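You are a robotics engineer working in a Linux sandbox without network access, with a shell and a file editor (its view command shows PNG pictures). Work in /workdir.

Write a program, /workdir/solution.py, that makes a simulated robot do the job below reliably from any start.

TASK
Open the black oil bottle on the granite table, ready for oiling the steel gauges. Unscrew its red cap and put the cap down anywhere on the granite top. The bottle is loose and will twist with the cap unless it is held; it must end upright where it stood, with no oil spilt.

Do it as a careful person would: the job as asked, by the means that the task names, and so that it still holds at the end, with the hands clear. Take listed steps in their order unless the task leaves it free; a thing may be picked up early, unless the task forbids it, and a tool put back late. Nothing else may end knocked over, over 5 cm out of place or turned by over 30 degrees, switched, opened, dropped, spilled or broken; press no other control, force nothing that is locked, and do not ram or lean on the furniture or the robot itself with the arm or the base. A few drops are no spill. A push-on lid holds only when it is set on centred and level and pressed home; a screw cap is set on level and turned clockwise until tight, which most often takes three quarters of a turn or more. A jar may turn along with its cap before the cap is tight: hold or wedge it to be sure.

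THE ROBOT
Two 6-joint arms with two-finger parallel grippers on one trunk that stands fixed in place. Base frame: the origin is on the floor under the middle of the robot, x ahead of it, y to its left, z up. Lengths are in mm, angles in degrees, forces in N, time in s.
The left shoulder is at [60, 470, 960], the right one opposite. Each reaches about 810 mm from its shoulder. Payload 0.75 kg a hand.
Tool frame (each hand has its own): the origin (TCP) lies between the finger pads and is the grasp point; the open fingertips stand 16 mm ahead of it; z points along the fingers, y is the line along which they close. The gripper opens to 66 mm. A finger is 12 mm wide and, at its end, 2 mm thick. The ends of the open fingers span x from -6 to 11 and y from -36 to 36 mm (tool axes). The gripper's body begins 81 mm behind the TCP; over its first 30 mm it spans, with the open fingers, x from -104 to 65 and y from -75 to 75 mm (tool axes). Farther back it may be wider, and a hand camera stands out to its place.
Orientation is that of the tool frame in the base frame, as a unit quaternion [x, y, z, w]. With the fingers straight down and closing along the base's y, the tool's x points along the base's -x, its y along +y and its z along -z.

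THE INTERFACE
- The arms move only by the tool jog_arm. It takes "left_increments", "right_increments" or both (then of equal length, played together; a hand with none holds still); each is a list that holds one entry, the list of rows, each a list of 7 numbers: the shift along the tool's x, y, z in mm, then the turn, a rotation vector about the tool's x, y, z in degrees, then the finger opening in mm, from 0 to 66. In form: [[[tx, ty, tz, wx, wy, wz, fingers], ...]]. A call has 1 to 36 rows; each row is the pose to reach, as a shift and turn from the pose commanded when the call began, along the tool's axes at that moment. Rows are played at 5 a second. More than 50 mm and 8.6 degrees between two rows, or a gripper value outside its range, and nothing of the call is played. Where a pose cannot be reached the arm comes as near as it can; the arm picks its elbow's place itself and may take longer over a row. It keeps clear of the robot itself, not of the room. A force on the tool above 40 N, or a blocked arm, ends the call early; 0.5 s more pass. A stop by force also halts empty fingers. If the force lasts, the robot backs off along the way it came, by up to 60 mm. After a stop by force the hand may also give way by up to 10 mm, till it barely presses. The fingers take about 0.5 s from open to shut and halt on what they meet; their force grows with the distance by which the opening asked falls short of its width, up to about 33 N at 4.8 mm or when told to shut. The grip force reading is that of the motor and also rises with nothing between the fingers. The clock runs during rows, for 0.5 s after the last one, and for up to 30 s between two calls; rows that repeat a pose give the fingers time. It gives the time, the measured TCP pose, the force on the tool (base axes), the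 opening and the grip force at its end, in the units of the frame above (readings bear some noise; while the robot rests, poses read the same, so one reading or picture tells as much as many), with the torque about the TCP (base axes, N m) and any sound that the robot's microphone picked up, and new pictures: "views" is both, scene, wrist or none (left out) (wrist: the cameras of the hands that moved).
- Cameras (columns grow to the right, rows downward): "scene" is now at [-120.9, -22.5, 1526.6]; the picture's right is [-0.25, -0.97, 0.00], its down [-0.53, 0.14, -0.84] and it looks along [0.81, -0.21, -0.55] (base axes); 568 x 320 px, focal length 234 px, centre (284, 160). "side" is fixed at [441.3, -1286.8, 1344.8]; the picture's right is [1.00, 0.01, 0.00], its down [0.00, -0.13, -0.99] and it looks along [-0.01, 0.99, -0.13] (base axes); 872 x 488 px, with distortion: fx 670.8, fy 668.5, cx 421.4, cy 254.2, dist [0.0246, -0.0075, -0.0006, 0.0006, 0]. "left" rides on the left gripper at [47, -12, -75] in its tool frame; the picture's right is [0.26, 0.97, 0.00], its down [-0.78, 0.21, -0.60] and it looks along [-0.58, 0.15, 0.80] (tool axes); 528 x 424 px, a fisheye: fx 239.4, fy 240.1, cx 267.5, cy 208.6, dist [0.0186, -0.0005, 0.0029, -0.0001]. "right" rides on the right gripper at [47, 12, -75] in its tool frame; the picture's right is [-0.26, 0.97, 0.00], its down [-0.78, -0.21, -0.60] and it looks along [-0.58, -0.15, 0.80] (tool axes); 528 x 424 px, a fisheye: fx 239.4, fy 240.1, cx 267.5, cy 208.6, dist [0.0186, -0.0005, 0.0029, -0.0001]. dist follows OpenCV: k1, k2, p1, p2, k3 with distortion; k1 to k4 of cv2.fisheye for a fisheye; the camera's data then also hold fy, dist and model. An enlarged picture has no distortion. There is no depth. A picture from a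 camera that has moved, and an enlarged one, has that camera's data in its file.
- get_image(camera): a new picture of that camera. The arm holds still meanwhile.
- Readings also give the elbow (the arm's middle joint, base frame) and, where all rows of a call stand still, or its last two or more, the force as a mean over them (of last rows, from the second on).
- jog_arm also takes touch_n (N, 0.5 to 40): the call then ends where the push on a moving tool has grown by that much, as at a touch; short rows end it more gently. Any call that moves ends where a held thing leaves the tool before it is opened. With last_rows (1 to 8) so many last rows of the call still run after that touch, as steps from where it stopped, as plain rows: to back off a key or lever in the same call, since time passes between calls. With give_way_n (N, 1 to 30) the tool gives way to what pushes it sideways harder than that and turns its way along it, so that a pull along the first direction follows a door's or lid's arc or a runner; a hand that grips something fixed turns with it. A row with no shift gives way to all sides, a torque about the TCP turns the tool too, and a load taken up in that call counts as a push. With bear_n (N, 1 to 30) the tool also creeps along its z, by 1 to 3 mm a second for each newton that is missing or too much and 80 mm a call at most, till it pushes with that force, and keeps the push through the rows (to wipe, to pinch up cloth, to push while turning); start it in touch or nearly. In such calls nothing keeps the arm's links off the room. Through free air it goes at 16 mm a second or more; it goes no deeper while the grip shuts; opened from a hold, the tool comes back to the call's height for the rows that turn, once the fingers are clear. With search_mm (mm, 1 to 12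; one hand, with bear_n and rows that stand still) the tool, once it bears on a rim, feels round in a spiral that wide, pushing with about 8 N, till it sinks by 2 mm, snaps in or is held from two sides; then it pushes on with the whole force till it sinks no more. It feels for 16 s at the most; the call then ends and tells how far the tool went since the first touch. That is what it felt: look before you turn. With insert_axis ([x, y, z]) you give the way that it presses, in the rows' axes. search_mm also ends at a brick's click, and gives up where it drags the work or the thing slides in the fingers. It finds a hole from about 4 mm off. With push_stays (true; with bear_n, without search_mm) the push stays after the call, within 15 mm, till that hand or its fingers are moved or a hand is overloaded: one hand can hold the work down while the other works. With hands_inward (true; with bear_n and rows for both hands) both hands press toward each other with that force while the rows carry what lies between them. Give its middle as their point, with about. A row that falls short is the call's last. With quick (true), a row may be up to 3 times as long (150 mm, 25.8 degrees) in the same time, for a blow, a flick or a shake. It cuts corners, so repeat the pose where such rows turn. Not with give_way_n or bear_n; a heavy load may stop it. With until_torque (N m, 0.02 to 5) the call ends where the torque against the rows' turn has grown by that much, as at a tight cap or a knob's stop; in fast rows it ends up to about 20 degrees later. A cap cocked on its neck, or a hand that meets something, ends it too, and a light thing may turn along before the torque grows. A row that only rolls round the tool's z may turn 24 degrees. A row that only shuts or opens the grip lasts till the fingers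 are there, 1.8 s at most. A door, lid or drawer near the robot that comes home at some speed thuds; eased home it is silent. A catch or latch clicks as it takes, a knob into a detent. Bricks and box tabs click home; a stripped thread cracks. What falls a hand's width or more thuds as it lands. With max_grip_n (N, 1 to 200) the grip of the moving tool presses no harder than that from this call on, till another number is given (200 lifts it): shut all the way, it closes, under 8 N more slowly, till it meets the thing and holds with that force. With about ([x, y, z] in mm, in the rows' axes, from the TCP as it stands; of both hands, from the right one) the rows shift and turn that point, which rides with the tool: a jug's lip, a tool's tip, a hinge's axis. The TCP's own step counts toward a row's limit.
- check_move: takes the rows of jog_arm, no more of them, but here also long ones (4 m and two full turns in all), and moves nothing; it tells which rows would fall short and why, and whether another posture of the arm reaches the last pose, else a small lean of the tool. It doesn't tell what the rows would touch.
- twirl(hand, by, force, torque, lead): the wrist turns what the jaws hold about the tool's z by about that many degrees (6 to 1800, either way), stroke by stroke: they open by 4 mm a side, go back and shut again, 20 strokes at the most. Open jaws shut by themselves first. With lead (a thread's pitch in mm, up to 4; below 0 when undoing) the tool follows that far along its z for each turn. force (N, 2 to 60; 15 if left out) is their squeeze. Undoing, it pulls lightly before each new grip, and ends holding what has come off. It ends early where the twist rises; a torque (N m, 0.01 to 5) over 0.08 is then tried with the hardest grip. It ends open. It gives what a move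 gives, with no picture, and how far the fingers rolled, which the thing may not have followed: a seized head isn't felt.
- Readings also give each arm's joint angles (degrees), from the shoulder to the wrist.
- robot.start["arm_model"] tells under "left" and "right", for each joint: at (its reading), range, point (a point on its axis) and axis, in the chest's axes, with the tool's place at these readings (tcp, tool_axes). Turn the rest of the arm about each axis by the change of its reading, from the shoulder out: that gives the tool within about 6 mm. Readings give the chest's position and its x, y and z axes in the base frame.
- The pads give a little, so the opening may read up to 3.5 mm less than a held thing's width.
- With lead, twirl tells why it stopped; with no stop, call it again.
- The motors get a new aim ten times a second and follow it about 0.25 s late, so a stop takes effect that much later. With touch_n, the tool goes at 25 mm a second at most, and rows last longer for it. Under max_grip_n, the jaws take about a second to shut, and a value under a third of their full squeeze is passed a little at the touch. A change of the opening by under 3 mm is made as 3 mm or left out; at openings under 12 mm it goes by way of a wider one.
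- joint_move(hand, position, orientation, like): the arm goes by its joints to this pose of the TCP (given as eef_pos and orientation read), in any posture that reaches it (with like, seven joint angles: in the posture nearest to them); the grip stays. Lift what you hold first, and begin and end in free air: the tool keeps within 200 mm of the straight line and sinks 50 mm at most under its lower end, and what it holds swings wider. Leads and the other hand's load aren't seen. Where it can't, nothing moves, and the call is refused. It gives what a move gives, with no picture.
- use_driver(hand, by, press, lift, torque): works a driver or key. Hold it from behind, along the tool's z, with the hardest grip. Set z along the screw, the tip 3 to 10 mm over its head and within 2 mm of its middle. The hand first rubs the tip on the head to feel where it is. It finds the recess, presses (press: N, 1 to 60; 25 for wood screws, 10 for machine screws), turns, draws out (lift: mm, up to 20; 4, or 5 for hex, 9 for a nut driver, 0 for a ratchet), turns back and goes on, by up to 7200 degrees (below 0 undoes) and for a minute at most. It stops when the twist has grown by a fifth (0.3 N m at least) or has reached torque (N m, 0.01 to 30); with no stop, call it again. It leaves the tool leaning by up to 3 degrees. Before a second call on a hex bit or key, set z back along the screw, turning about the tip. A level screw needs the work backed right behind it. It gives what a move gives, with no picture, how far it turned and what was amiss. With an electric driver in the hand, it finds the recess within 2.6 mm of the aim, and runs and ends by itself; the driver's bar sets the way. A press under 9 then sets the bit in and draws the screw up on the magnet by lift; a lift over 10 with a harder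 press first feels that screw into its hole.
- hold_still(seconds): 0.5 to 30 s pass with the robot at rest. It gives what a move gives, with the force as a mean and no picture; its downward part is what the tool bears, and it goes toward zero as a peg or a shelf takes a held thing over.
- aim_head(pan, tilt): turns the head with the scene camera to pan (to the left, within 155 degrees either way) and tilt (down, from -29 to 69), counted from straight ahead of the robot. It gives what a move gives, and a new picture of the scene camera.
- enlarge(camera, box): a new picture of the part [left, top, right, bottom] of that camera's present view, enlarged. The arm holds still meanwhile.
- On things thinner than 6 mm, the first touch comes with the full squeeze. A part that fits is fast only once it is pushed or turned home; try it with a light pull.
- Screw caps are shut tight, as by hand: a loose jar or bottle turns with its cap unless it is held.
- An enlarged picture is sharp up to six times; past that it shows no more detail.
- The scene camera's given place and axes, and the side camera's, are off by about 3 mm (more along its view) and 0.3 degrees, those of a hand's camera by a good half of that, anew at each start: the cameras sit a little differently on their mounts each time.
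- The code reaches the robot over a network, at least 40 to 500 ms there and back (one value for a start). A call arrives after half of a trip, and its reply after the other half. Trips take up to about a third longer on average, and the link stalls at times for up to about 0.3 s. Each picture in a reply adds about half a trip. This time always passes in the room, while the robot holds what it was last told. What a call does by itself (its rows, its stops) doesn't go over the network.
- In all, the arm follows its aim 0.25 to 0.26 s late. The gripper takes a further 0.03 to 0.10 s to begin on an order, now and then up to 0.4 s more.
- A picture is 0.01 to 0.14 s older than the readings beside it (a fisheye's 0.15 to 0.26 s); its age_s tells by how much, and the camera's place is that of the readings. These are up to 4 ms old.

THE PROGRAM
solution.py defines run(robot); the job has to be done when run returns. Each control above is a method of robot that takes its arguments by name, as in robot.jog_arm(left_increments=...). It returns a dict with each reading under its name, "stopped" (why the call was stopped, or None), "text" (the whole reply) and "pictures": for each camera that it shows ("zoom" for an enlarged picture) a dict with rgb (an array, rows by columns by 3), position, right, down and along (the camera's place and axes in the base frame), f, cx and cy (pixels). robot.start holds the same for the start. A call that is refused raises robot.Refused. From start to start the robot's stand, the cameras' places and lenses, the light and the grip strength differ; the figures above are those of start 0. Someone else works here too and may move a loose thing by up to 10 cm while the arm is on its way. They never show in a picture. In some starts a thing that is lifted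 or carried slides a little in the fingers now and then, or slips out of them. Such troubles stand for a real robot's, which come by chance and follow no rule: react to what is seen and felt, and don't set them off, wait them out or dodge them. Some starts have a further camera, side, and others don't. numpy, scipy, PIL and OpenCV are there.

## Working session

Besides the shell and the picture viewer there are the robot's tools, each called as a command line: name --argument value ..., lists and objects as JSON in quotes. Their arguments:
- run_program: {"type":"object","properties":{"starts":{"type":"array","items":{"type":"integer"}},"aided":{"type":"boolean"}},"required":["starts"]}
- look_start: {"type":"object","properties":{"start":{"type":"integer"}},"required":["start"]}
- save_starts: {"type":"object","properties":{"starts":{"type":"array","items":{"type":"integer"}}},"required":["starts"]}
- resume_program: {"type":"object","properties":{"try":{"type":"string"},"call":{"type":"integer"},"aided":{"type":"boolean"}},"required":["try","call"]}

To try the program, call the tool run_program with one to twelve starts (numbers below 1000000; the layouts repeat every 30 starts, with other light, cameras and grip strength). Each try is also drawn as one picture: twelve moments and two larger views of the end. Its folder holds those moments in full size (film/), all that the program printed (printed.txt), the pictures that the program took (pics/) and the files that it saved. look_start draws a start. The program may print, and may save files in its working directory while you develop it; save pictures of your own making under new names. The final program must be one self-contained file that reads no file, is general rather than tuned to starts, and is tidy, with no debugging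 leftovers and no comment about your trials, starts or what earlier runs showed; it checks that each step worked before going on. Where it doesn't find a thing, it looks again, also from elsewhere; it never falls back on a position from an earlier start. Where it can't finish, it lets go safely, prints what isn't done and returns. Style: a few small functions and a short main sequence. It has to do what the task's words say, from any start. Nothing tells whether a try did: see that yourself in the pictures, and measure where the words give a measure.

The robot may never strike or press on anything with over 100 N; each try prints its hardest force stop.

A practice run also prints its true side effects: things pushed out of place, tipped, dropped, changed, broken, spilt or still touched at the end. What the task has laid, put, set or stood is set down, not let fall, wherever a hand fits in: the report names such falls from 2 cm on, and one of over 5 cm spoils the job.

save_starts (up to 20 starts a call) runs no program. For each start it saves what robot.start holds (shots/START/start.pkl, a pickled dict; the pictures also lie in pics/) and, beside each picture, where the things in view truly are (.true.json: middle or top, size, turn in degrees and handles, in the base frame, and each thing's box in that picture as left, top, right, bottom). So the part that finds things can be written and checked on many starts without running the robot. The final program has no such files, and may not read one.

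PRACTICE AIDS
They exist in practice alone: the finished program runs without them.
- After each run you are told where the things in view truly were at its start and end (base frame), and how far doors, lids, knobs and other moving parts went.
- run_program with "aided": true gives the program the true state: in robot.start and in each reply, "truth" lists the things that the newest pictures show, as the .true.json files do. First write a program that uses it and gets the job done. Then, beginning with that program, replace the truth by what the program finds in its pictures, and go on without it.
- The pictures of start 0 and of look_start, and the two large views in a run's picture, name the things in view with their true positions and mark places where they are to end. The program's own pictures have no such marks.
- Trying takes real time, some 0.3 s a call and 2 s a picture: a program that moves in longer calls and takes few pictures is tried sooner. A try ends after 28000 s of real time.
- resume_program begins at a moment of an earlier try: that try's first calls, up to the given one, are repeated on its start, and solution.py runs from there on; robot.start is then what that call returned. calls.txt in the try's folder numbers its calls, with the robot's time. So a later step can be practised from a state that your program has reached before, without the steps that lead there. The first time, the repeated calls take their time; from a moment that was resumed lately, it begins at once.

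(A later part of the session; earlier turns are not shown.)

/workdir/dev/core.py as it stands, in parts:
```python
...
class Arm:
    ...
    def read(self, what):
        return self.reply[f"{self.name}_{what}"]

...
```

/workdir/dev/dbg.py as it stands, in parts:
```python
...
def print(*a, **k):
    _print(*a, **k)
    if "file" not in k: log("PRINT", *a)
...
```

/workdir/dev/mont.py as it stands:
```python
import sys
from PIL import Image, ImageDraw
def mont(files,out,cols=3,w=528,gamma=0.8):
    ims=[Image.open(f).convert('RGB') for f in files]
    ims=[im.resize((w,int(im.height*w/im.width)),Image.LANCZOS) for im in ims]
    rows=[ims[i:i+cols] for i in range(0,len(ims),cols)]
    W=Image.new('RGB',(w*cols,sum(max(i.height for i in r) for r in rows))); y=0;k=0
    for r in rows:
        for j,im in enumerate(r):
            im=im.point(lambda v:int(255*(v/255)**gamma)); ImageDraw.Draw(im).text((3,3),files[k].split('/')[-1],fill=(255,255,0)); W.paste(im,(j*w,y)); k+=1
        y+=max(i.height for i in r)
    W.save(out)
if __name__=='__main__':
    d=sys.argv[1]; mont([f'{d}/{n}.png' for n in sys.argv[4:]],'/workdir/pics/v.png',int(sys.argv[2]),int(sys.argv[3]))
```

run_program --starts '[21,18,13,25,26,27,28,29,30,31,33,34]' --aided true

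```text
start 21: the program ran to its end; ended at 183 s after 122 calls; force stops 0; side effects: none; picture: runs/010_start21/film.png
truly, at the start (base frame, mm): slideway oil bottle middle [580.0, 0.0, 991.0], turned 0.0 degrees; sponge middle [450.0, -180.0, 896.0]; try square middle [650.0, -330.0, 884.0], turned -90.0 degrees
truly, at the end (base frame, mm): slideway oil bottle middle [582.0, 1.0, 991.0], turned 0.0 degrees; sponge middle [450.0, -180.0, 896.0]; try square middle [650.0, -330.0, 884.0], turned -90.0 degrees

start 18: the program ran to its end; ended at 498 s after 301 calls; force stops 0; side effects: none; picture: runs/010_start18/film.png
truly, at the start (base frame, mm): slideway oil bottle middle [580.0, 0.0, 991.0], turned 0.0 degrees; sponge middle [450.0, -180.0, 896.0]; try square middle [650.0, -330.0, 884.0], turned -90.0 degrees
truly, at the end (base frame, mm): slideway oil bottle middle [581.0, -2.0, 991.0], turned 2.0 degrees; sponge middle [450.0, -180.0, 896.0]; try square middle [650.0, -330.0, 884.0], turned -90.0 degrees
Starting afresh: the left hand does not see the bottle
Starting afresh: the left hand does not see the bottle
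Starting afresh: the left hand does not see the bottle
Starting afresh: the left hand does not see the bottle
Starting afresh: the left hand does not see the bottle
Starting afresh: the left hand does not see the bottle
Not done: the left hand does not see the bottle

start 13: the program ran to its end; ended at 195 s after 128 calls; force stops 0; side effects: none; picture: runs/010_start13/film.png
truly, at the start (base frame, mm): slideway oil bottle middle [580.0, 0.0, 991.0], turned 0.0 degrees; sponge middle [450.0, -180.0, 896.0]; try square middle [650.0, -330.0, 884.0], turned -90.0 degrees
truly, at the end (base frame, mm): slideway oil bottle middle [579.0, 4.0, 991.0], turned 0.0 degrees; sponge middle [450.0, -180.0, 896.0]; try square middle [650.0, -330.0, 884.0], turned -90.0 degrees

start 25: the program ran to its end; ended at 204 s after 129 calls; force stops 0; side effects: none; picture: runs/010_start25/film.png
truly, at the start (base frame, mm): slideway oil bottle middle [580.0, 0.0, 991.0], turned 0.0 degrees; sponge middle [450.0, -180.0, 896.0]; try square middle [650.0, -330.0, 884.0], turned -90.0 degrees
truly, at the end (base frame, mm): slideway oil bottle middle [577.0, 3.0, 991.0], turned 1.0 degrees; sponge middle [450.0, -180.0, 896.0]; try square middle [650.0, -330.0, 884.0], turned -90.0 degrees

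start 26: the program ran to its end; ended at 185 s after 122 calls; force stops 0; side effects: none; picture: runs/010_start26/film.png
truly, at the start (base frame, mm): slideway oil bottle middle [580.0, 0.0, 991.0], turned 0.0 degrees; sponge middle [450.0, -180.0, 896.0]; try square middle [650.0, -330.0, 884.0], turned -90.0 degrees
truly, at the end (base frame, mm): slideway oil bottle middle [581.0, 0.0, 991.0], turned 0.0 degrees; sponge middle [450.0, -180.0, 896.0]; try square middle [650.0, -330.0, 884.0], turned -90.0 degrees

start 27: the program ran to its end; ended at 182 s after 119 calls; force stops 0; side effects: none; picture: runs/010_start27/film.png
truly, at the start (base frame, mm): slideway oil bottle middle [580.0, 0.0, 991.0], turned 0.0 degrees; sponge middle [450.0, -180.0, 896.0]; try square middle [650.0, -330.0, 884.0], turned -90.0 degrees
truly, at the end (base frame, mm): slideway oil bottle middle [579.0, 3.0, 991.0], turned 0.0 degrees; sponge middle [450.0, -180.0, 896.0]; try square middle [650.0, -330.0, 884.0], turned -90.0 degrees

start 28: the program ran to its end; ended at 184 s after 133 calls; force stops 0; side effects: none; picture: runs/010_start28/film.png
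truly, at the start (base frame, mm): slideway oil bottle middle [580.0, 0.0, 991.0], turned 0.0 degrees; sponge middle [450.0, -180.0, 896.0]; try square middle [650.0, -330.0, 884.0], turned -90.0 degrees
truly, at the end (base frame, mm): slideway oil bottle middle [579.0, 5.0, 991.0], turned 0.0 degrees; sponge middle [450.0, -180.0, 896.0]; try square middle [650.0, -330.0, 884.0], turned -90.0 degrees

start 29: the program ran to its end; ended at 209 s after 110 calls; force stops 0; side effects: none; picture: runs/010_start29/film.png
truly, at the start (base frame, mm): slideway oil bottle middle [580.0, 0.0, 991.0], turned 0.0 degrees; sponge middle [450.0, -180.0, 896.0]; try square middle [650.0, -330.0, 884.0], turned -90.0 degrees
truly, at the end (base frame, mm): slideway oil bottle middle [582.0, 0.0, 991.0], turned 0.0 degrees; sponge middle [450.0, -180.0, 896.0]; try square middle [650.0, -330.0, 884.0], turned -90.0 degrees

start 30: the program ran to its end; ended at 174 s after 101 calls; force stops 0; side effects: none; picture: runs/010_start30/film.png
truly, at the start (base frame, mm): slideway oil bottle middle [530.0, 50.0, 991.0], turned 0.0 degrees; try square middle [600.0, -280.0, 884.0], turned -90.0 degrees; sponge middle [400.0, -130.0, 896.0]
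truly, at the end (base frame, mm): slideway oil bottle middle [529.0, 52.0, 991.0], turned 1.0 degrees; lid middle [546.0, 253.0, 891.0], turned -75.0 degrees; try square middle [600.0, -280.0, 884.0], turned -90.0 degrees; sponge middle [400.0, -130.0, 896.0]

start 31: the program ran to its end; ended at 166 s after 108 calls; force stops 0; side effects: none; picture: runs/010_start31/film.png
truly, at the start (base frame, mm): slideway oil bottle middle [580.0, 50.0, 991.0], turned 0.0 degrees
truly, at the end (base frame, mm): slideway oil bottle middle [580.0, 51.0, 991.0], turned 3.0 degrees

start 33: the program ran to its end; ended at 197 s after 113 calls; force stops 0; side effects: none; picture: runs/010_start33/film.png
truly, at the start (base frame, mm): slideway oil bottle middle [530.0, 50.0, 991.0], turned 0.0 degrees; try square middle [600.0, -280.0, 884.0], turned -90.0 degrees; sponge middle [400.0, -130.0, 896.0]
truly, at the end (base frame, mm): slideway oil bottle middle [532.0, 49.0, 991.0], turned 1.0 degrees; lid middle [535.0, 269.0, 891.0], turned -76.0 degrees; try square middle [600.0, -280.0, 884.0], turned -90.0 degrees; sponge middle [400.0, -130.0, 896.0]

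start 34: the program ran to its end; ended at 185 s after 117 calls; force stops 0; side effects: none; picture: runs/010_start34/film.png
truly, at the start (base frame, mm): slideway oil bottle middle [580.0, 50.0, 991.0], turned 0.0 degrees; lid middle [580.0, 50.0, 1095.0], turned 0.0 degrees
truly, at the end (base frame, mm): slideway oil bottle middle [580.0, 46.0, 991.0], turned 1.0 degrees
```

```bash
cd /workdir/runs; grep -n "fit at\|PRINT\|cal left\|RAISE\|RANGE" 010_start18/dbg.txt | cut -c1-150 | sed -n 1,60p; for d in 010_*; do echo $d $(grep "fit at" $d/dbg.txt | awk '{print $(NF-1)}' | sort -n | head -5 | tr '\n' ' ') "|" $(grep "fit at" $d/dbg.txt | awk '{print $NF}' | sort -n | head -6 | tr '\n' ' ') $(grep "last fit\|CAP" $d/dbg.txt | cut -c1-130); done
```

```text
5:[4]    fit at [ 577.7   -2.1 1090.6] rot [-0.  -0.   0.4] rise -0.0 0.95 1.00
11:[7]    fit at [ 567.9   29.6 1108.3] rot [-2.1 -1.1  2.4] rise -0.0 0.94 0.84
15:[10]    fit at [ 572.2   -1.4 1087.4] rot [-0.  -1.3 -0. ] rise -0.1 1.00 0.80
19:[13]    fit at [ 578.7   -1.9 1091.3] rot [-0.   0.6  0.9] rise -0.1 0.88 0.97
22:[15]    fit at [ 574.3   -1.6 1086.3] rot [ 0.  -0.2  0.3] rise -0.0 0.97 0.89
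24:[17]    fit at [ 575.    -2.  1085.9] rot [-0.  -0.2  0.3] rise -0.0 0.98 0.87
26:[19]    fit at [ 575.7   -1.4 1086.8] rot [-0.   0.2  0.2] rise -0.0 0.97 0.95
34:[25]    fit at [ 581.8    1.2 1085.3] rot [-1.1  4.3 -1.1] rise 0.1 0.92 1.00
35:[25]   cal left [ 1.3 -0.7  1.9 -1.8 -3.4 -1.5] at [ 577.9   -2.5 1090.9] rot [ 0.2  0.5 -1.8] rise 0.1
38:[27]    fit at [ 575.4  -12.8 1090.7] rot [-0.9 -1.1 -2.1] rise 0.1 0.59 1.00
39:[27]   cal left [ 0.9 -0.9  1.4 -0.1 -2.  -3.3] at [ 579.1   -3.4 1090.2] rot [-0.2 -0.4 -0.8] rise 0.1
42:[29]    fit at [ 578.7   -2.8 1091.3] rot [-0.2 -0.1 -1.1] rise 0.1 0.59 1.00
43:[29]   cal left [ 0.9 -1.   1.5  0.  -2.  -3.5] at [ 578.4   -2.7 1091.1] rot [-0.2 -0.  -1.1] rise 0.1
47:[31]    fit at [ 577.9   -6.3 1094.3] rot [0.1 1.1 0. ] rise 0.2 0.95 1.00
48:[31]   cal left [ 0.9 -1.1  1.8 -0.5 -2.2 -3.3] at [ 578.7   -4.8 1091.9] rot [0.5 1.1 0.3] rise 0.2
52:[33]    fit at [ 579.4   -4.8 1092.6] rot [0.6 1.3 0.2] rise 0.1 0.90 1.00
53:[33]   cal left [ 0.9 -1.2  2.  -0.6 -2.3 -3.4] at [ 579.3   -4.5 1092.2] rot [0.8 1.2 0.2] rise 0.1
54:[33] RANGE -68 -22
58:[35]    fit at [ 580.8   -7.  1095.2] rot [1.1 0.7 0.7] rise 0.3 0.72 0.57
61:[37]    fit at [ 580.8   -7.7 1095.3] rot [-0.1 -0.1  2.3] rise 0.4 0.61 0.76
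67:[40]    fit at [ 582.5   -4.2 1094.8] rot [ 0.1 -2.3  1.1] rise 0.7 0.58 0.93
68:[40] RAISE 46 at [ 582.5   -4.2 1094.8] rot [ 0.1 -2.3  1.1] rise 0.7
76:[45]    fit at [ 581.3   -6.7 1094.8] rot [-0.1  0.4  1.8] rise 0.8 0.77 0.64
82:[48]    fit at [ 585.8   -6.  1098.5] rot [ 0.5 -2.9 -1.4] rise -0.4 0.61 0.90
83:[48] RAISE 46 at [ 585.8   -6.  1098.5] rot [ 0.5 -2.9 -1.4] rise -0.4
94:[56]    fit at [ 582.4   -7.6 1097.8] rot [-1.2 -1.6  0.8] rise -0.4 0.50 0.96
97:[58]    fit at [ 583.2   -8.1 1097.3] rot [-1.8 -2.   2.9] rise -0.3 0.54 0.85
103:[61]    fit at [ 584.9   -5.6 1095.7] rot [ 0.1 -3.4  2.2] rise 2.9 0.52 0.94
104:[61] RAISE 46 at [ 584.9   -5.6 1095.7] rot [ 0.1 -3.4  2.2] rise 2.9
111:[66]    fit at [ 582.    -6.8 1094.2] rot [-1.6  0.2  4.3] rise 2.8 0.85 0.95
115:[68]    fit at [ 582.9   -7.9 1094.8] rot [-2.4  0.2  6.9] rise 2.9 0.71 0.82
121:[71]    fit at [ 584.3   -5.8 1095.6] rot [-1.2 -3.   7.1] rise 2.8 0.54 0.91
122:[71] RAISE 46 at [ 584.3   -5.8 1095.6] rot [-1.2 -3.   7.1] rise 2.8
130:[76]    fit at [ 582.4   -7.7 1095.9] rot [-3.8 -0.7  8.5] rise 3.0 0.69 0.97
136:[79]    fit at [ 583.3   -5.  1094. ] rot [-1.2 -2.2  8.7] rise 4.9 0.47 0.94
137:[79] RAISE 46 at [ 583.3   -5.  1094. ] rot [-1.2 -2.2  8.7] rise 4.9
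145:[84]    fit at [ 582.1   -8.1 1094.5] rot [-3.3 -0.3  9. ] rise 4.8 0.76 1.00
150:[87]    fit at [ 582.1   -6.2 1094.1] rot [-3.   0.   7.8] rise 4.6 0.83 0.94
153:[89]    fit at [ 582.5   -8.1 1094.8] rot [-3.6 -0.4  9.5] rise 4.5 0.68 0.96
159:[92]    fit at [ 580.9   -5.9 1106. ] rot [-5.2 -0.5  8.8] rise 2.1 0.48 0.83
160:[92] RAISE 46 at [ 580.9   -5.9 1106. ] rot [-5.2 -0.5  8.8] rise 2.1
168:[97]    fit at [ 581.1   -5.3 1095.2] rot [-2.9  1.1  7.6] rise 2.3 0.71 0.95
171:[99]    fit at [ 581.8   -8.6 1096.7] rot [-4.  -1.2  9.1] rise 2.3 0.42 0.95
182:[106] PRINT Starting afresh: the left hand does not see the bottle
186:[110]    fit at [ 580.2   -2.8 1092. ] rot [-0.   0.   0.2] rise 0.0 0.92 1.00
192:[113]    fit at [ 575.7   -2.4 1092. ] rot [-0.1 -1.9  0.7] rise 0.0 1.00 0.75
196:[116]    fit at [ 578.5   -3.8 1090.9] rot [-0.  -0.6 -0.3] rise -0.0 0.98 0.77
203:[122]    fit at [ 580.6   -2.1 1092.2] rot [0.2 0.2 1. ] rise 0.0 0.88 0.86
207:[125]    fit at [ 579.5   -1.9 1092.4] rot [0.1 0.3 0.5] rise 0.0 0.97 0.90
209:[127]    fit at [ 579.6   -2.4 1092.1] rot [0.1 0.4 0.3] rise 0.1 0.97 0.89
211:[129]    fit at [ 580.3   -1.5 1093.2] rot [0.1 0.9 0.1] rise 0.1 0.93 0.97
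220:[135]    fit at [ 577.9   -0.5 1091.7] rot [ 3.6  3.6 -4.8] rise 0.2 0.91 0.94
221:[135]   cal left [ 1.8 -1.1  5.5 -1.5 -9.6 -1.3] at [ 580.8   -3.  1092.7] rot [ 0.9  1.4 -3.5] rise 0.2
224:[137]    fit at [ 558.   -41.1 1075.7] rot [-2.9  0.1 -1.7] rise 0.0 0.38 1.00
235:[144] PRINT Starting afresh: the left hand does not see the bottle
239:[148]    fit at [ 581.    -2.9 1091.6] rot [-0.   0.   0.7] rise 0.0 0.93 1.00
245:[151]    fit at [ 582.    -3.5 1092. ] rot [-0.2  0.2 -0.3] rise 0.0 1.00 0.79
252:[157]    fit at [ 579.2   -2.2 1091. ] rot [ 0.1 -0.5  0.5] rise -0.0 0.98 0.84
257:[161]    fit at [ 581.4   -2.8 1092.9] rot [0.2 0.1 1.4] rise 0.0 0.91 0.91
261:[164]    fit at [ 579.5   -2.5 1090.5] rot [0.2 0.1 0.9] rise 0.0 0.97 0.88
010_start13 (np.float64(0.9323073588144619), 0.48 0.53 0.56 0.56 | np.float64(0.03307841898320795)) 0.68 0.74 0.75 0.78 0.79 [126] CAP [601.5 210.6 886.6] [128] last fit at [ 594.7 6.8 1089.4] rot [0. 0. 0.3] rise 0.0 (np.float64(0.9323073588144619), np.float64(0.0330784189832
010_start18 0.33 0.36 0.37 0.38 0.40 | 0.57 0.64 0.75 0.75 0.76 0.76
010_start21 (np.float64(0.9234166276564292), 0.48 0.52 0.53 0.55 | np.float64(0.008114526560018352)) 0.75 0.76 0.77 0.77 0.78 [120] CAP [577.4 208.7 895.4] [122] last fit at [ 580.4 -2.5 1094.3] rot [-0. 0. 0.8] rise -0.0 (np.float64(0.9234166276564292), np.float64(0.008114526
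010_start25 (np.float64(0.9576705523899623), 0.47 0.54 0.54 0.55 | np.float64(0.0024545048619364646)) 0.51 0.52 0.68 0.70 0.71 [127] CAP [612.2 204.2 884.1] [129] last fit at [ 584.8 3.3 1086.3] rot [-0. 0. 1.] rise 0.0 (np.float64(0.9576705523899623), np.float64(0.0024545048619
010_start26 (np.float64(0.9368615941616452), 0.47 0.48 0.50 0.52 | np.float64(0.00010954271387922895)) 0.71 0.74 0.79 0.83 0.84 [120] CAP [574.8 218.5 887.9] [122] last fit at [ 579. 0.8 1092.7] rot [-0. 0. -0.] rise -0.0 (np.float64(0.9368615941616452), np.float64(0.000109542713
010_start27 (np.float64(0.9508530142061379), 0.48 0.49 0.49 0.50 | np.float64(0.0055451314527909835)) 0.72 0.77 0.78 0.81 0.84 [117] CAP [607.9 203.1 881.5] [119] last fit at [ 583.4 1.2 1085.2] rot [-0. 0. 0.3] rise -0.0 (np.float64(0.9508530142061379), np.float64(0.005545131
010_start28 (np.float64(0.9388971681948062), 0.50 0.50 0.52 0.52 | np.float64(0.0)) 0.77 0.77 0.77 0.77 0.79 [131] CAP [604. 203.2 886.4] [133] last fit at [ 590.3 1.1 1089.7] rot [-0. 0. 1.] rise 0.0 (np.float64(0.9388971681948062), np.float64(0.0))
010_start29 (np.float64(0.9354186464318246), 0.48 0.51 0.54 0.54 | np.float64(0.0029524106245774487)) 0.77 0.83 0.84 0.85 0.85 [108] CAP [593.9 222.7 892.4] [110] last fit at [ 588.7 4.7 1088.9] rot [-0. 0. 0.5] rise -0.0 (np.float64(0.9354186464318246), np.float64(0.002952410
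010_start30 (np.float64(0.9116818502069064), 0.56 0.64 0.68 0.71 | np.float64(0.003844819881103851)) 0.76 0.83 0.85 0.88 0.88 [99] CAP [556.2 252.6 892.8] [101] last fit at [ 536.6 48.7 1091.7] rot [-0. -0. 1.3] rise 0.0 (np.float64(0.9116818502069064), np.float64(0.0038448198
010_start31 (np.float64(0.9177417408336292), 0.60 0.60 0.66 0.78 | np.float64(0.009620425465342763)) 0.75 0.77 0.83 0.85 0.87 [106] CAP [603.6 250.3 894.4] [108] last fit at [ 583.2 51. 1093.6] rot [-0. 0. 2.9] rise -0.0 (np.float64(0.9177417408336292), np.float64(0.009620425
010_start33 (np.float64(0.9110678595465582), 0.73 0.78 0.78 0.79 | np.float64(0.0028835777397994158)) 0.78 0.82 0.85 0.85 0.87 [111] CAP [533.7 273.3 900.3] [113] last fit at [ 528.1 51.4 1099.8] rot [ 0. -0. 1.5] rise -0.0 (np.float64(0.9110678595465582), np.float64(0.002883577
010_start34 (np.float64(0.9106921305698631), 0.46 0.59 0.65 0.65 | np.float64(0.00011853250459982798)) 0.69 0.75 0.77 0.79 0.84 [115] CAP [595.2 260.3 892. ] [117] last fit at [ 582. 45.2 1089.1] rot [0. 0. 1.6] rise 0.0 (np.float64(0.9106921305698631), np.float64(0.0001185325045
```

```bash
cd /workdir/runs/010_start18; ls pics | grep "left.png" | tr '\n' ' '; sed -n '/^\[92\]/,/^\[106\]/p' dbg.txt | cut -c1-170; sed -n '/^\[131\]/,/^\[144\]/p' dbg.txt | cut -c1-170
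```

```text
000_left.png 029_left.png 031_left.png 034_left.png 036_left.png 039_left.png 041_left.png 043_left.png 047_left.png 054_left.png 058_left.png 068_left.png 070_left.png 074_left.png 080_left.png 082_left.png 086_left.png 092_left.png 096_left.png 102_left.png 105_left.png 107_left.png 111_left.png 117_left.png 119_left.png 159_left.png 161_left.png 204_left.png 206_left.png 208_left.png 246_left.png 248_left.png 283_left.png 285_left.png 287_left.png 323_left.png 325_left.png [92]    patch [ 568.2   -5.6 1106.8] expected [ 582.2   -7.7 1109.7]
[92]    fit at [ 580.9   -5.9 1106. ] rot [-5.2 -0.5  8.8] rise 2.1 0.48 0.83
[92] RAISE 46 at [ 580.9   -5.9 1106. ] rot [-5.2 -0.5  8.8] rise 2.1
[93]   TRUTH [('sli', [581.0, -1.0, 992.0], 0.0, 0), ('lid', [581.0, -2.0, 1108.0], -70.0, 1)]
[94]   TRUTH [('sli', [581.0, -1.0, 992.0], 0.0, 0), ('lid', [581.0, -1.0, 1099.0], -72.0, 0)]
[94]   grip l [ 580.6   -8.6 1108.9] [-22.4  20.5  -0.5] F [12.1, -15.2, 5.8] op 65.7 0.0 t 144.4 [ 48.6  40.6  43.8 -44.7  38.9  53. ]
[95]   TRUTH [('sli', [581.0, 0.0, 992.0], 0.0, 0), ('lid', [581.0, 0.0, 1099.0], -72.0, 0)]
[95]    go l [ 577.6   -6.2 1108.7] [-68.3  20.6  -0.4] F [-25.9, 14.5, -7.3] op 65.7 err [-1.2 -1.5 -0.4] 14
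[96]    go l [ 580.7   -5.1 1108.4] [-68.7  20.1  -0.2] F [-24.3, 13.4, -4.9] op 65.7 err [-0.1  0.6 -0.7] 1
[97]    patch [ 579.6    0.1 1098.8] expected [ 580.9   -5.7 1108.1]
[97]    fit at [ 581.1   -5.3 1095.2] rot [-2.9  1.1  7.6] rise 2.3 0.71 0.95
[98]    go l [ 581.    -4.8 1097.2] [-68.5  20.2  -0.2] F [29.9, -18.8, 3.8] op 65.7 err [-0.2  0.4 -1.3] 2
[99]    patch [ 578.2    1.2 1098.2] expected [ 581.1   -5.2 1097.5]
[99]    fit at [ 581.8   -8.6 1096.7] rot [-4.  -1.2  9.1] rise 2.3 0.42 0.95
[100]   grip l [ 581.5   -3.7 1097.6] [-68.4  20.2  -0.2] F [26.6, -16.6, 3.5] op 65.7 0.1 t 152.8 [ 32.6  42.8  42.2  53.9  44.5 -54.9]
[101]    go l [ 568.2   27.5 1145.7] [-68.1  20.3  -0.4] F [18.4, -11.7, 1.8] op 65.7 err [-1.3  0.6  1. ] 10
[102]   TRUTH [('sli', [581.0, -1.0, 992.0], 0.0, 0), ('lid', [581.0, 0.0, 1099.0], -72.0, 0)]
[102]    go l [ 295.6  468.1 1168.5] [-0.7 87.9 -0.4] F [11.0, -0.4, 8.8] op 65.7 err [-4.3 -2.1  8.4] 24
[102] LETGO
[104]   TRUTH [('sli', [581.0, -1.0, 991.0], 0.0, 0), ('lid', [581.0, -1.0, 1099.0], -72.0, 0)]
[104]   grip r [546.3  -0.4 971. ] [ 0.4  4.8 -0.6] F [-6.7, -15.1, 1.1] op 66.0 0.0 t 164.7 [  59.7   51.7   58.9 -100.3   58.   109.4]
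[105]    go r [448.6  -0.6 957.7] [ 0.3  5.3 -2. ] F [8.7, 18.8, -7.1] op 66.0 err [  0.9   0.5 -13.3] 17
[106]   TRUTH [('sli', [581.0, -1.0, 991.0], 0.0, 0)]
[131]   TRUTH [('sli', [581.0, -1.0, 992.0], 1.0, 0), ('lid', [581.0, -1.0, 1099.0], -71.0, 0)]
[131]   grip r [549.1  -0.7 978.3] [ 0.3  4.8 -0.3] F [-9.5, -13.8, 3.6] op 54.5 32.0 t 205.2 [  59.7   52.1   59.3 -102.    58.7  111. ]
[132]   TRUTH [('sli', [581.0, -1.0, 992.0], 1.0, 0), ('lid', [581.0, -1.0, 1099.0], -72.0, 0)]
[133] SPOT [580.3 197.2 876.1]
[134]   TRUTH [('sli', [581.0, -1.0, 991.0], 0.0, 0), ('lid', [581.0, -1.0, 1099.0], -72.0, 0)]
[134]    go l [ 478.1   95.  1141.9] [-43.9  20.2  -0.1] F [-11.4, 8.7, -4.4] op 65.7 err [-1.2 -0.5 -1.5] 21
[135]    patch [ 578.8   -1.5 1092.7] expected [ 580.3   -2.8 1092.1]
[135]    fit at [ 577.9   -0.5 1091.7] rot [ 3.6  3.6 -4.8] rise 0.2 0.91 0.94
[135]   cal left [ 1.8 -1.1  5.5 -1.5 -9.6 -1.3] at [ 580.8   -3.  1092.7] rot [ 0.9  1.4 -3.5] rise 0.2
[136]    go l [ 485.3   35.7 1128.5] [-22.4  20.    0.3] F [-11.0, 17.9, -7.3] op 65.7 err [ 0.7 -0.6 -1.3] 6
[137]    patch [ 555.2  -39.4 1076. ] expected [ 580.3   -2.8 1092.1]
[137]    fit at [ 558.   -41.1 1075.7] rot [-2.9  0.1 -1.7] rise 0.0 0.38 1.00
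[138]   grip l [ 485.5   35.3 1128. ] [-22.4  20.1   0.2] F [-9.0, 14.2, -4.8] op 65.7 0.1 t 217.3 [ 53.5  18.   73.9 -61.9  44.4  72.3]
[139]    go l [ 452.5   44.4 1168.7] [-22.9  21.2   0.6] F [2.0, -0.3, -7.6] op 65.7 err [-2.6 -3.4 -6.4] 10
[140]    go l [ 298.5  468.8 1163.1] [ 0.1 88.9 -0.4] F [-7.8, -2.7, -12.8] op 65.7 err [-1.4 -1.4  3. ] 19
[140] LETGO
[141]   TRUTH [('sli', [581.0, -1.0, 992.0], 0.0, 0), ('lid', [581.0, -1.0, 1099.0], -72.0, 0)]
[142]   TRUTH [('sli', [581.0, -1.0, 991.0], 0.0, 0), ('lid', [581.0, -1.0, 1099.0], -72.0, 0)]
[142]   grip r [548.6   0.5 979.3] [ 0.2  5.2 -0.1] F [-7.2, -11.7, -0.9] op 66.0 0.0 t 227.9 [  59.8   52.1   58.8 -101.2   58.6  110.4]
[143]    go r [450.3   0.2 978.9] [ 0.2  5.1 -0.5] F [8.9, 19.1, -7.4] op 66.0 err [ 0.1 -0.  -0.4] 17
[144]   TRUTH [('sli', [581.0, -1.0, 991.0], 0.0, 0)]
```

```bash
cd /workdir/dev; python mont.py ../runs/010_start18/pics 3 528 031_left 036_left 086_left 111_left 119_left 161_left
```

```text
(no output)
```

View /workdir/pics/v.png

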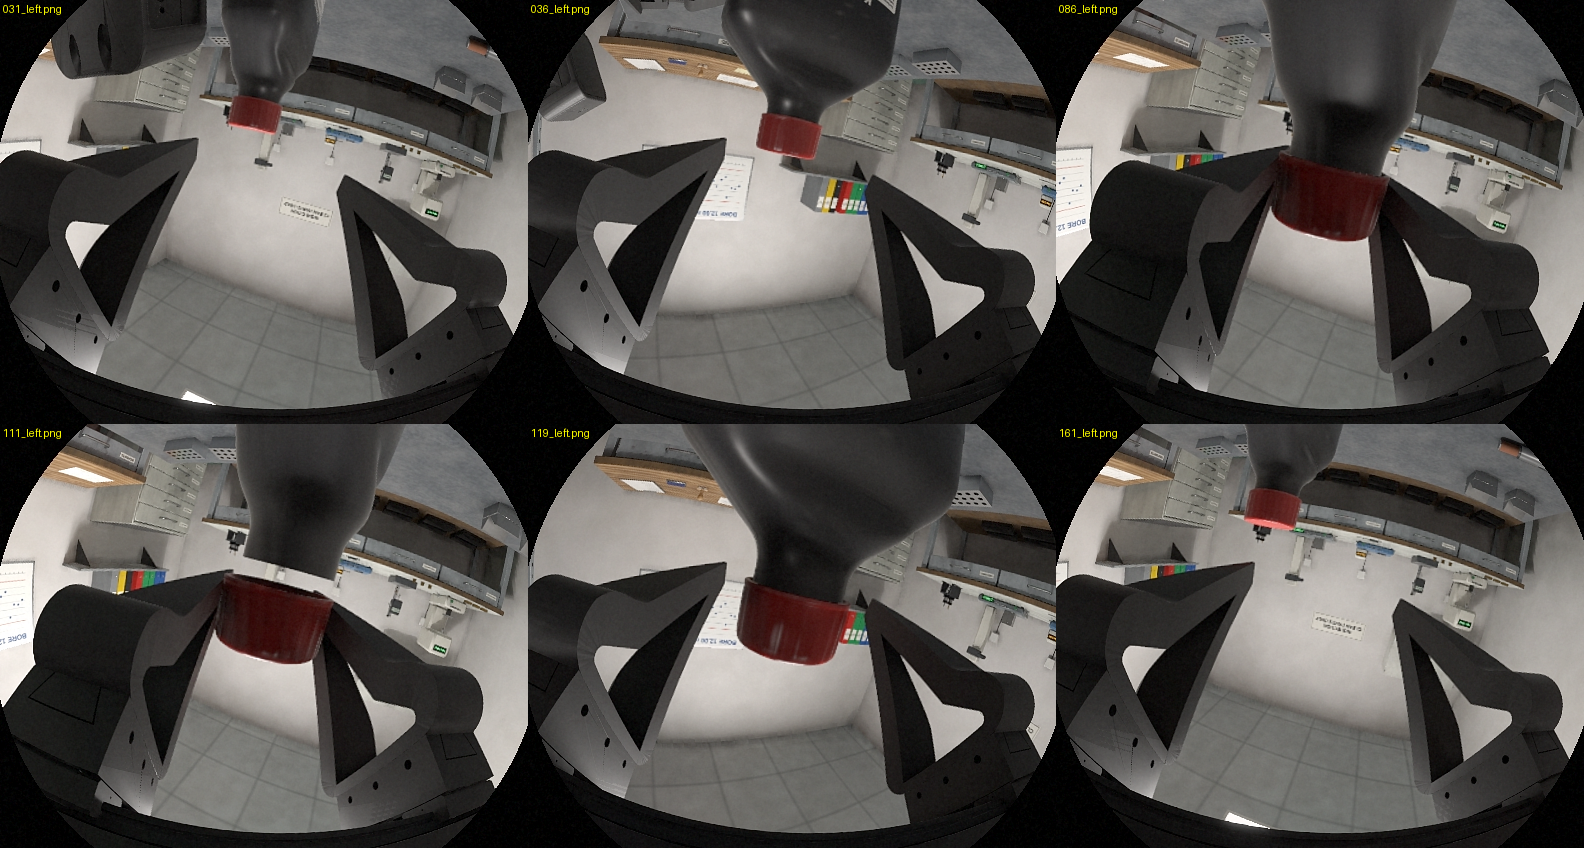

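```bash
cd /workdir/runs; python - <<'E'
import re,glob,numpy as np
rows=[]
for d in sorted(glob.glob('00[89]_*')+glob.glob('010_*')):
    lid=None;z0=None;bz=None
    L=open(d+'/dbg.txt').read().split('\n')
    pend=None
    for l in L:
        m=re.search(r"'lid', \[[^,]*, [^,]*, ([\d.]+)\]",l)
        if m: lid=float(m[1])
        m=re.search(r"'sli', \[[^,]*, [^,]*, ([\d.]+)\]",l)
        if m: bz=float(m[1])
        m=re.search(r'grip l \[([^\]]*)\].* op ([\d.]+)',l)
        if m and 30<float(m[2])<45: z0=float(m[1].split()[2]); k=0
        m=re.search(r'push l \[([^\]]*)\]',l)
        if m: z1=float(m[1].split()[2])
        m=re.search(r'RAISE (\d+) .* rise ([-\d.]+)',l)
        if m: rows.append((d,int(m[1]),z1-z0,lid-1095,float(m[2]),bz))
A=np.array([r[1:] for r in rows])
for name,sel in (('stroke threaded',(A[:,0]>0)&(A[:,2]<=5)),('stroke free',(A[:,0]>0)&(A[:,2]>5)),('pull threaded',(A[:,0]==0)&(A[:,2]<=5)),('pull free',(A[:,0]==0)&(A[:,2]>5))):
    print(name,sel.sum(),'dz',np.percentile(A[sel,1],[0,5,50,95,100]).round(1),'true',np.percentile(A[sel,2],[0,50,100]),'seen',np.percentile(A[sel,3],[0,50,100]),'bottle z',A[sel,4].max())
print(sorted((round(r[2],1),r[3]) for r in rows if r[1]>0 and (r[3]>4 or r[2]>3)))
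E
```

```text
stroke threaded 163 dz [-1.3 -1.   0.3  1.7  2.3] true [1. 2. 5.] seen [-0.4  3.4  6.6] bottle z 994.0
stroke free 30 dz [ 1.   6.1  8.8 14.4 15.6] true [ 6. 12. 21.] seen [ 2.1 14.  20.2] bottle z 994.0
pull threaded 2 dz [-0.3 -0.3  0.   0.3  0.3] true [3. 3. 3.] seen [4.2 5.6 7. ] bottle z 992.0
pull free 19 dz [11.1 11.5 17.7 27.3 32.2] true [13. 22. 35.] seen [15.7 23.6 34.1] bottle z 992.0
[(1.0, 6.0), (1.8, 5.0), (6.0, 11.0), (6.2, 9.0), (6.8, 10.0), (7.0, 12.0), (7.1, 11.0), (7.2, 11.0), (7.3, 10.0), (7.6, 12.0), (8.2, 12.0), (8.2, 13.0), (8.5, 14.0), (8.6, 11.0), (8.6, 12.0), (8.6, 13.0), (8.9, 11.0), (8.9, 13.0), (9.4, 12.0), (9.4, 14.0), (9.5, 12.0), (9.6, 14.0), (9.9, 12.0), (10.1, 14.0), (10.2, 13.0), (10.3, 14.0), (11.2, 14.0), (12.8, 16.0), (13.1, 16.0), (15.5, 21.0), (15.6, 19.0)]
```

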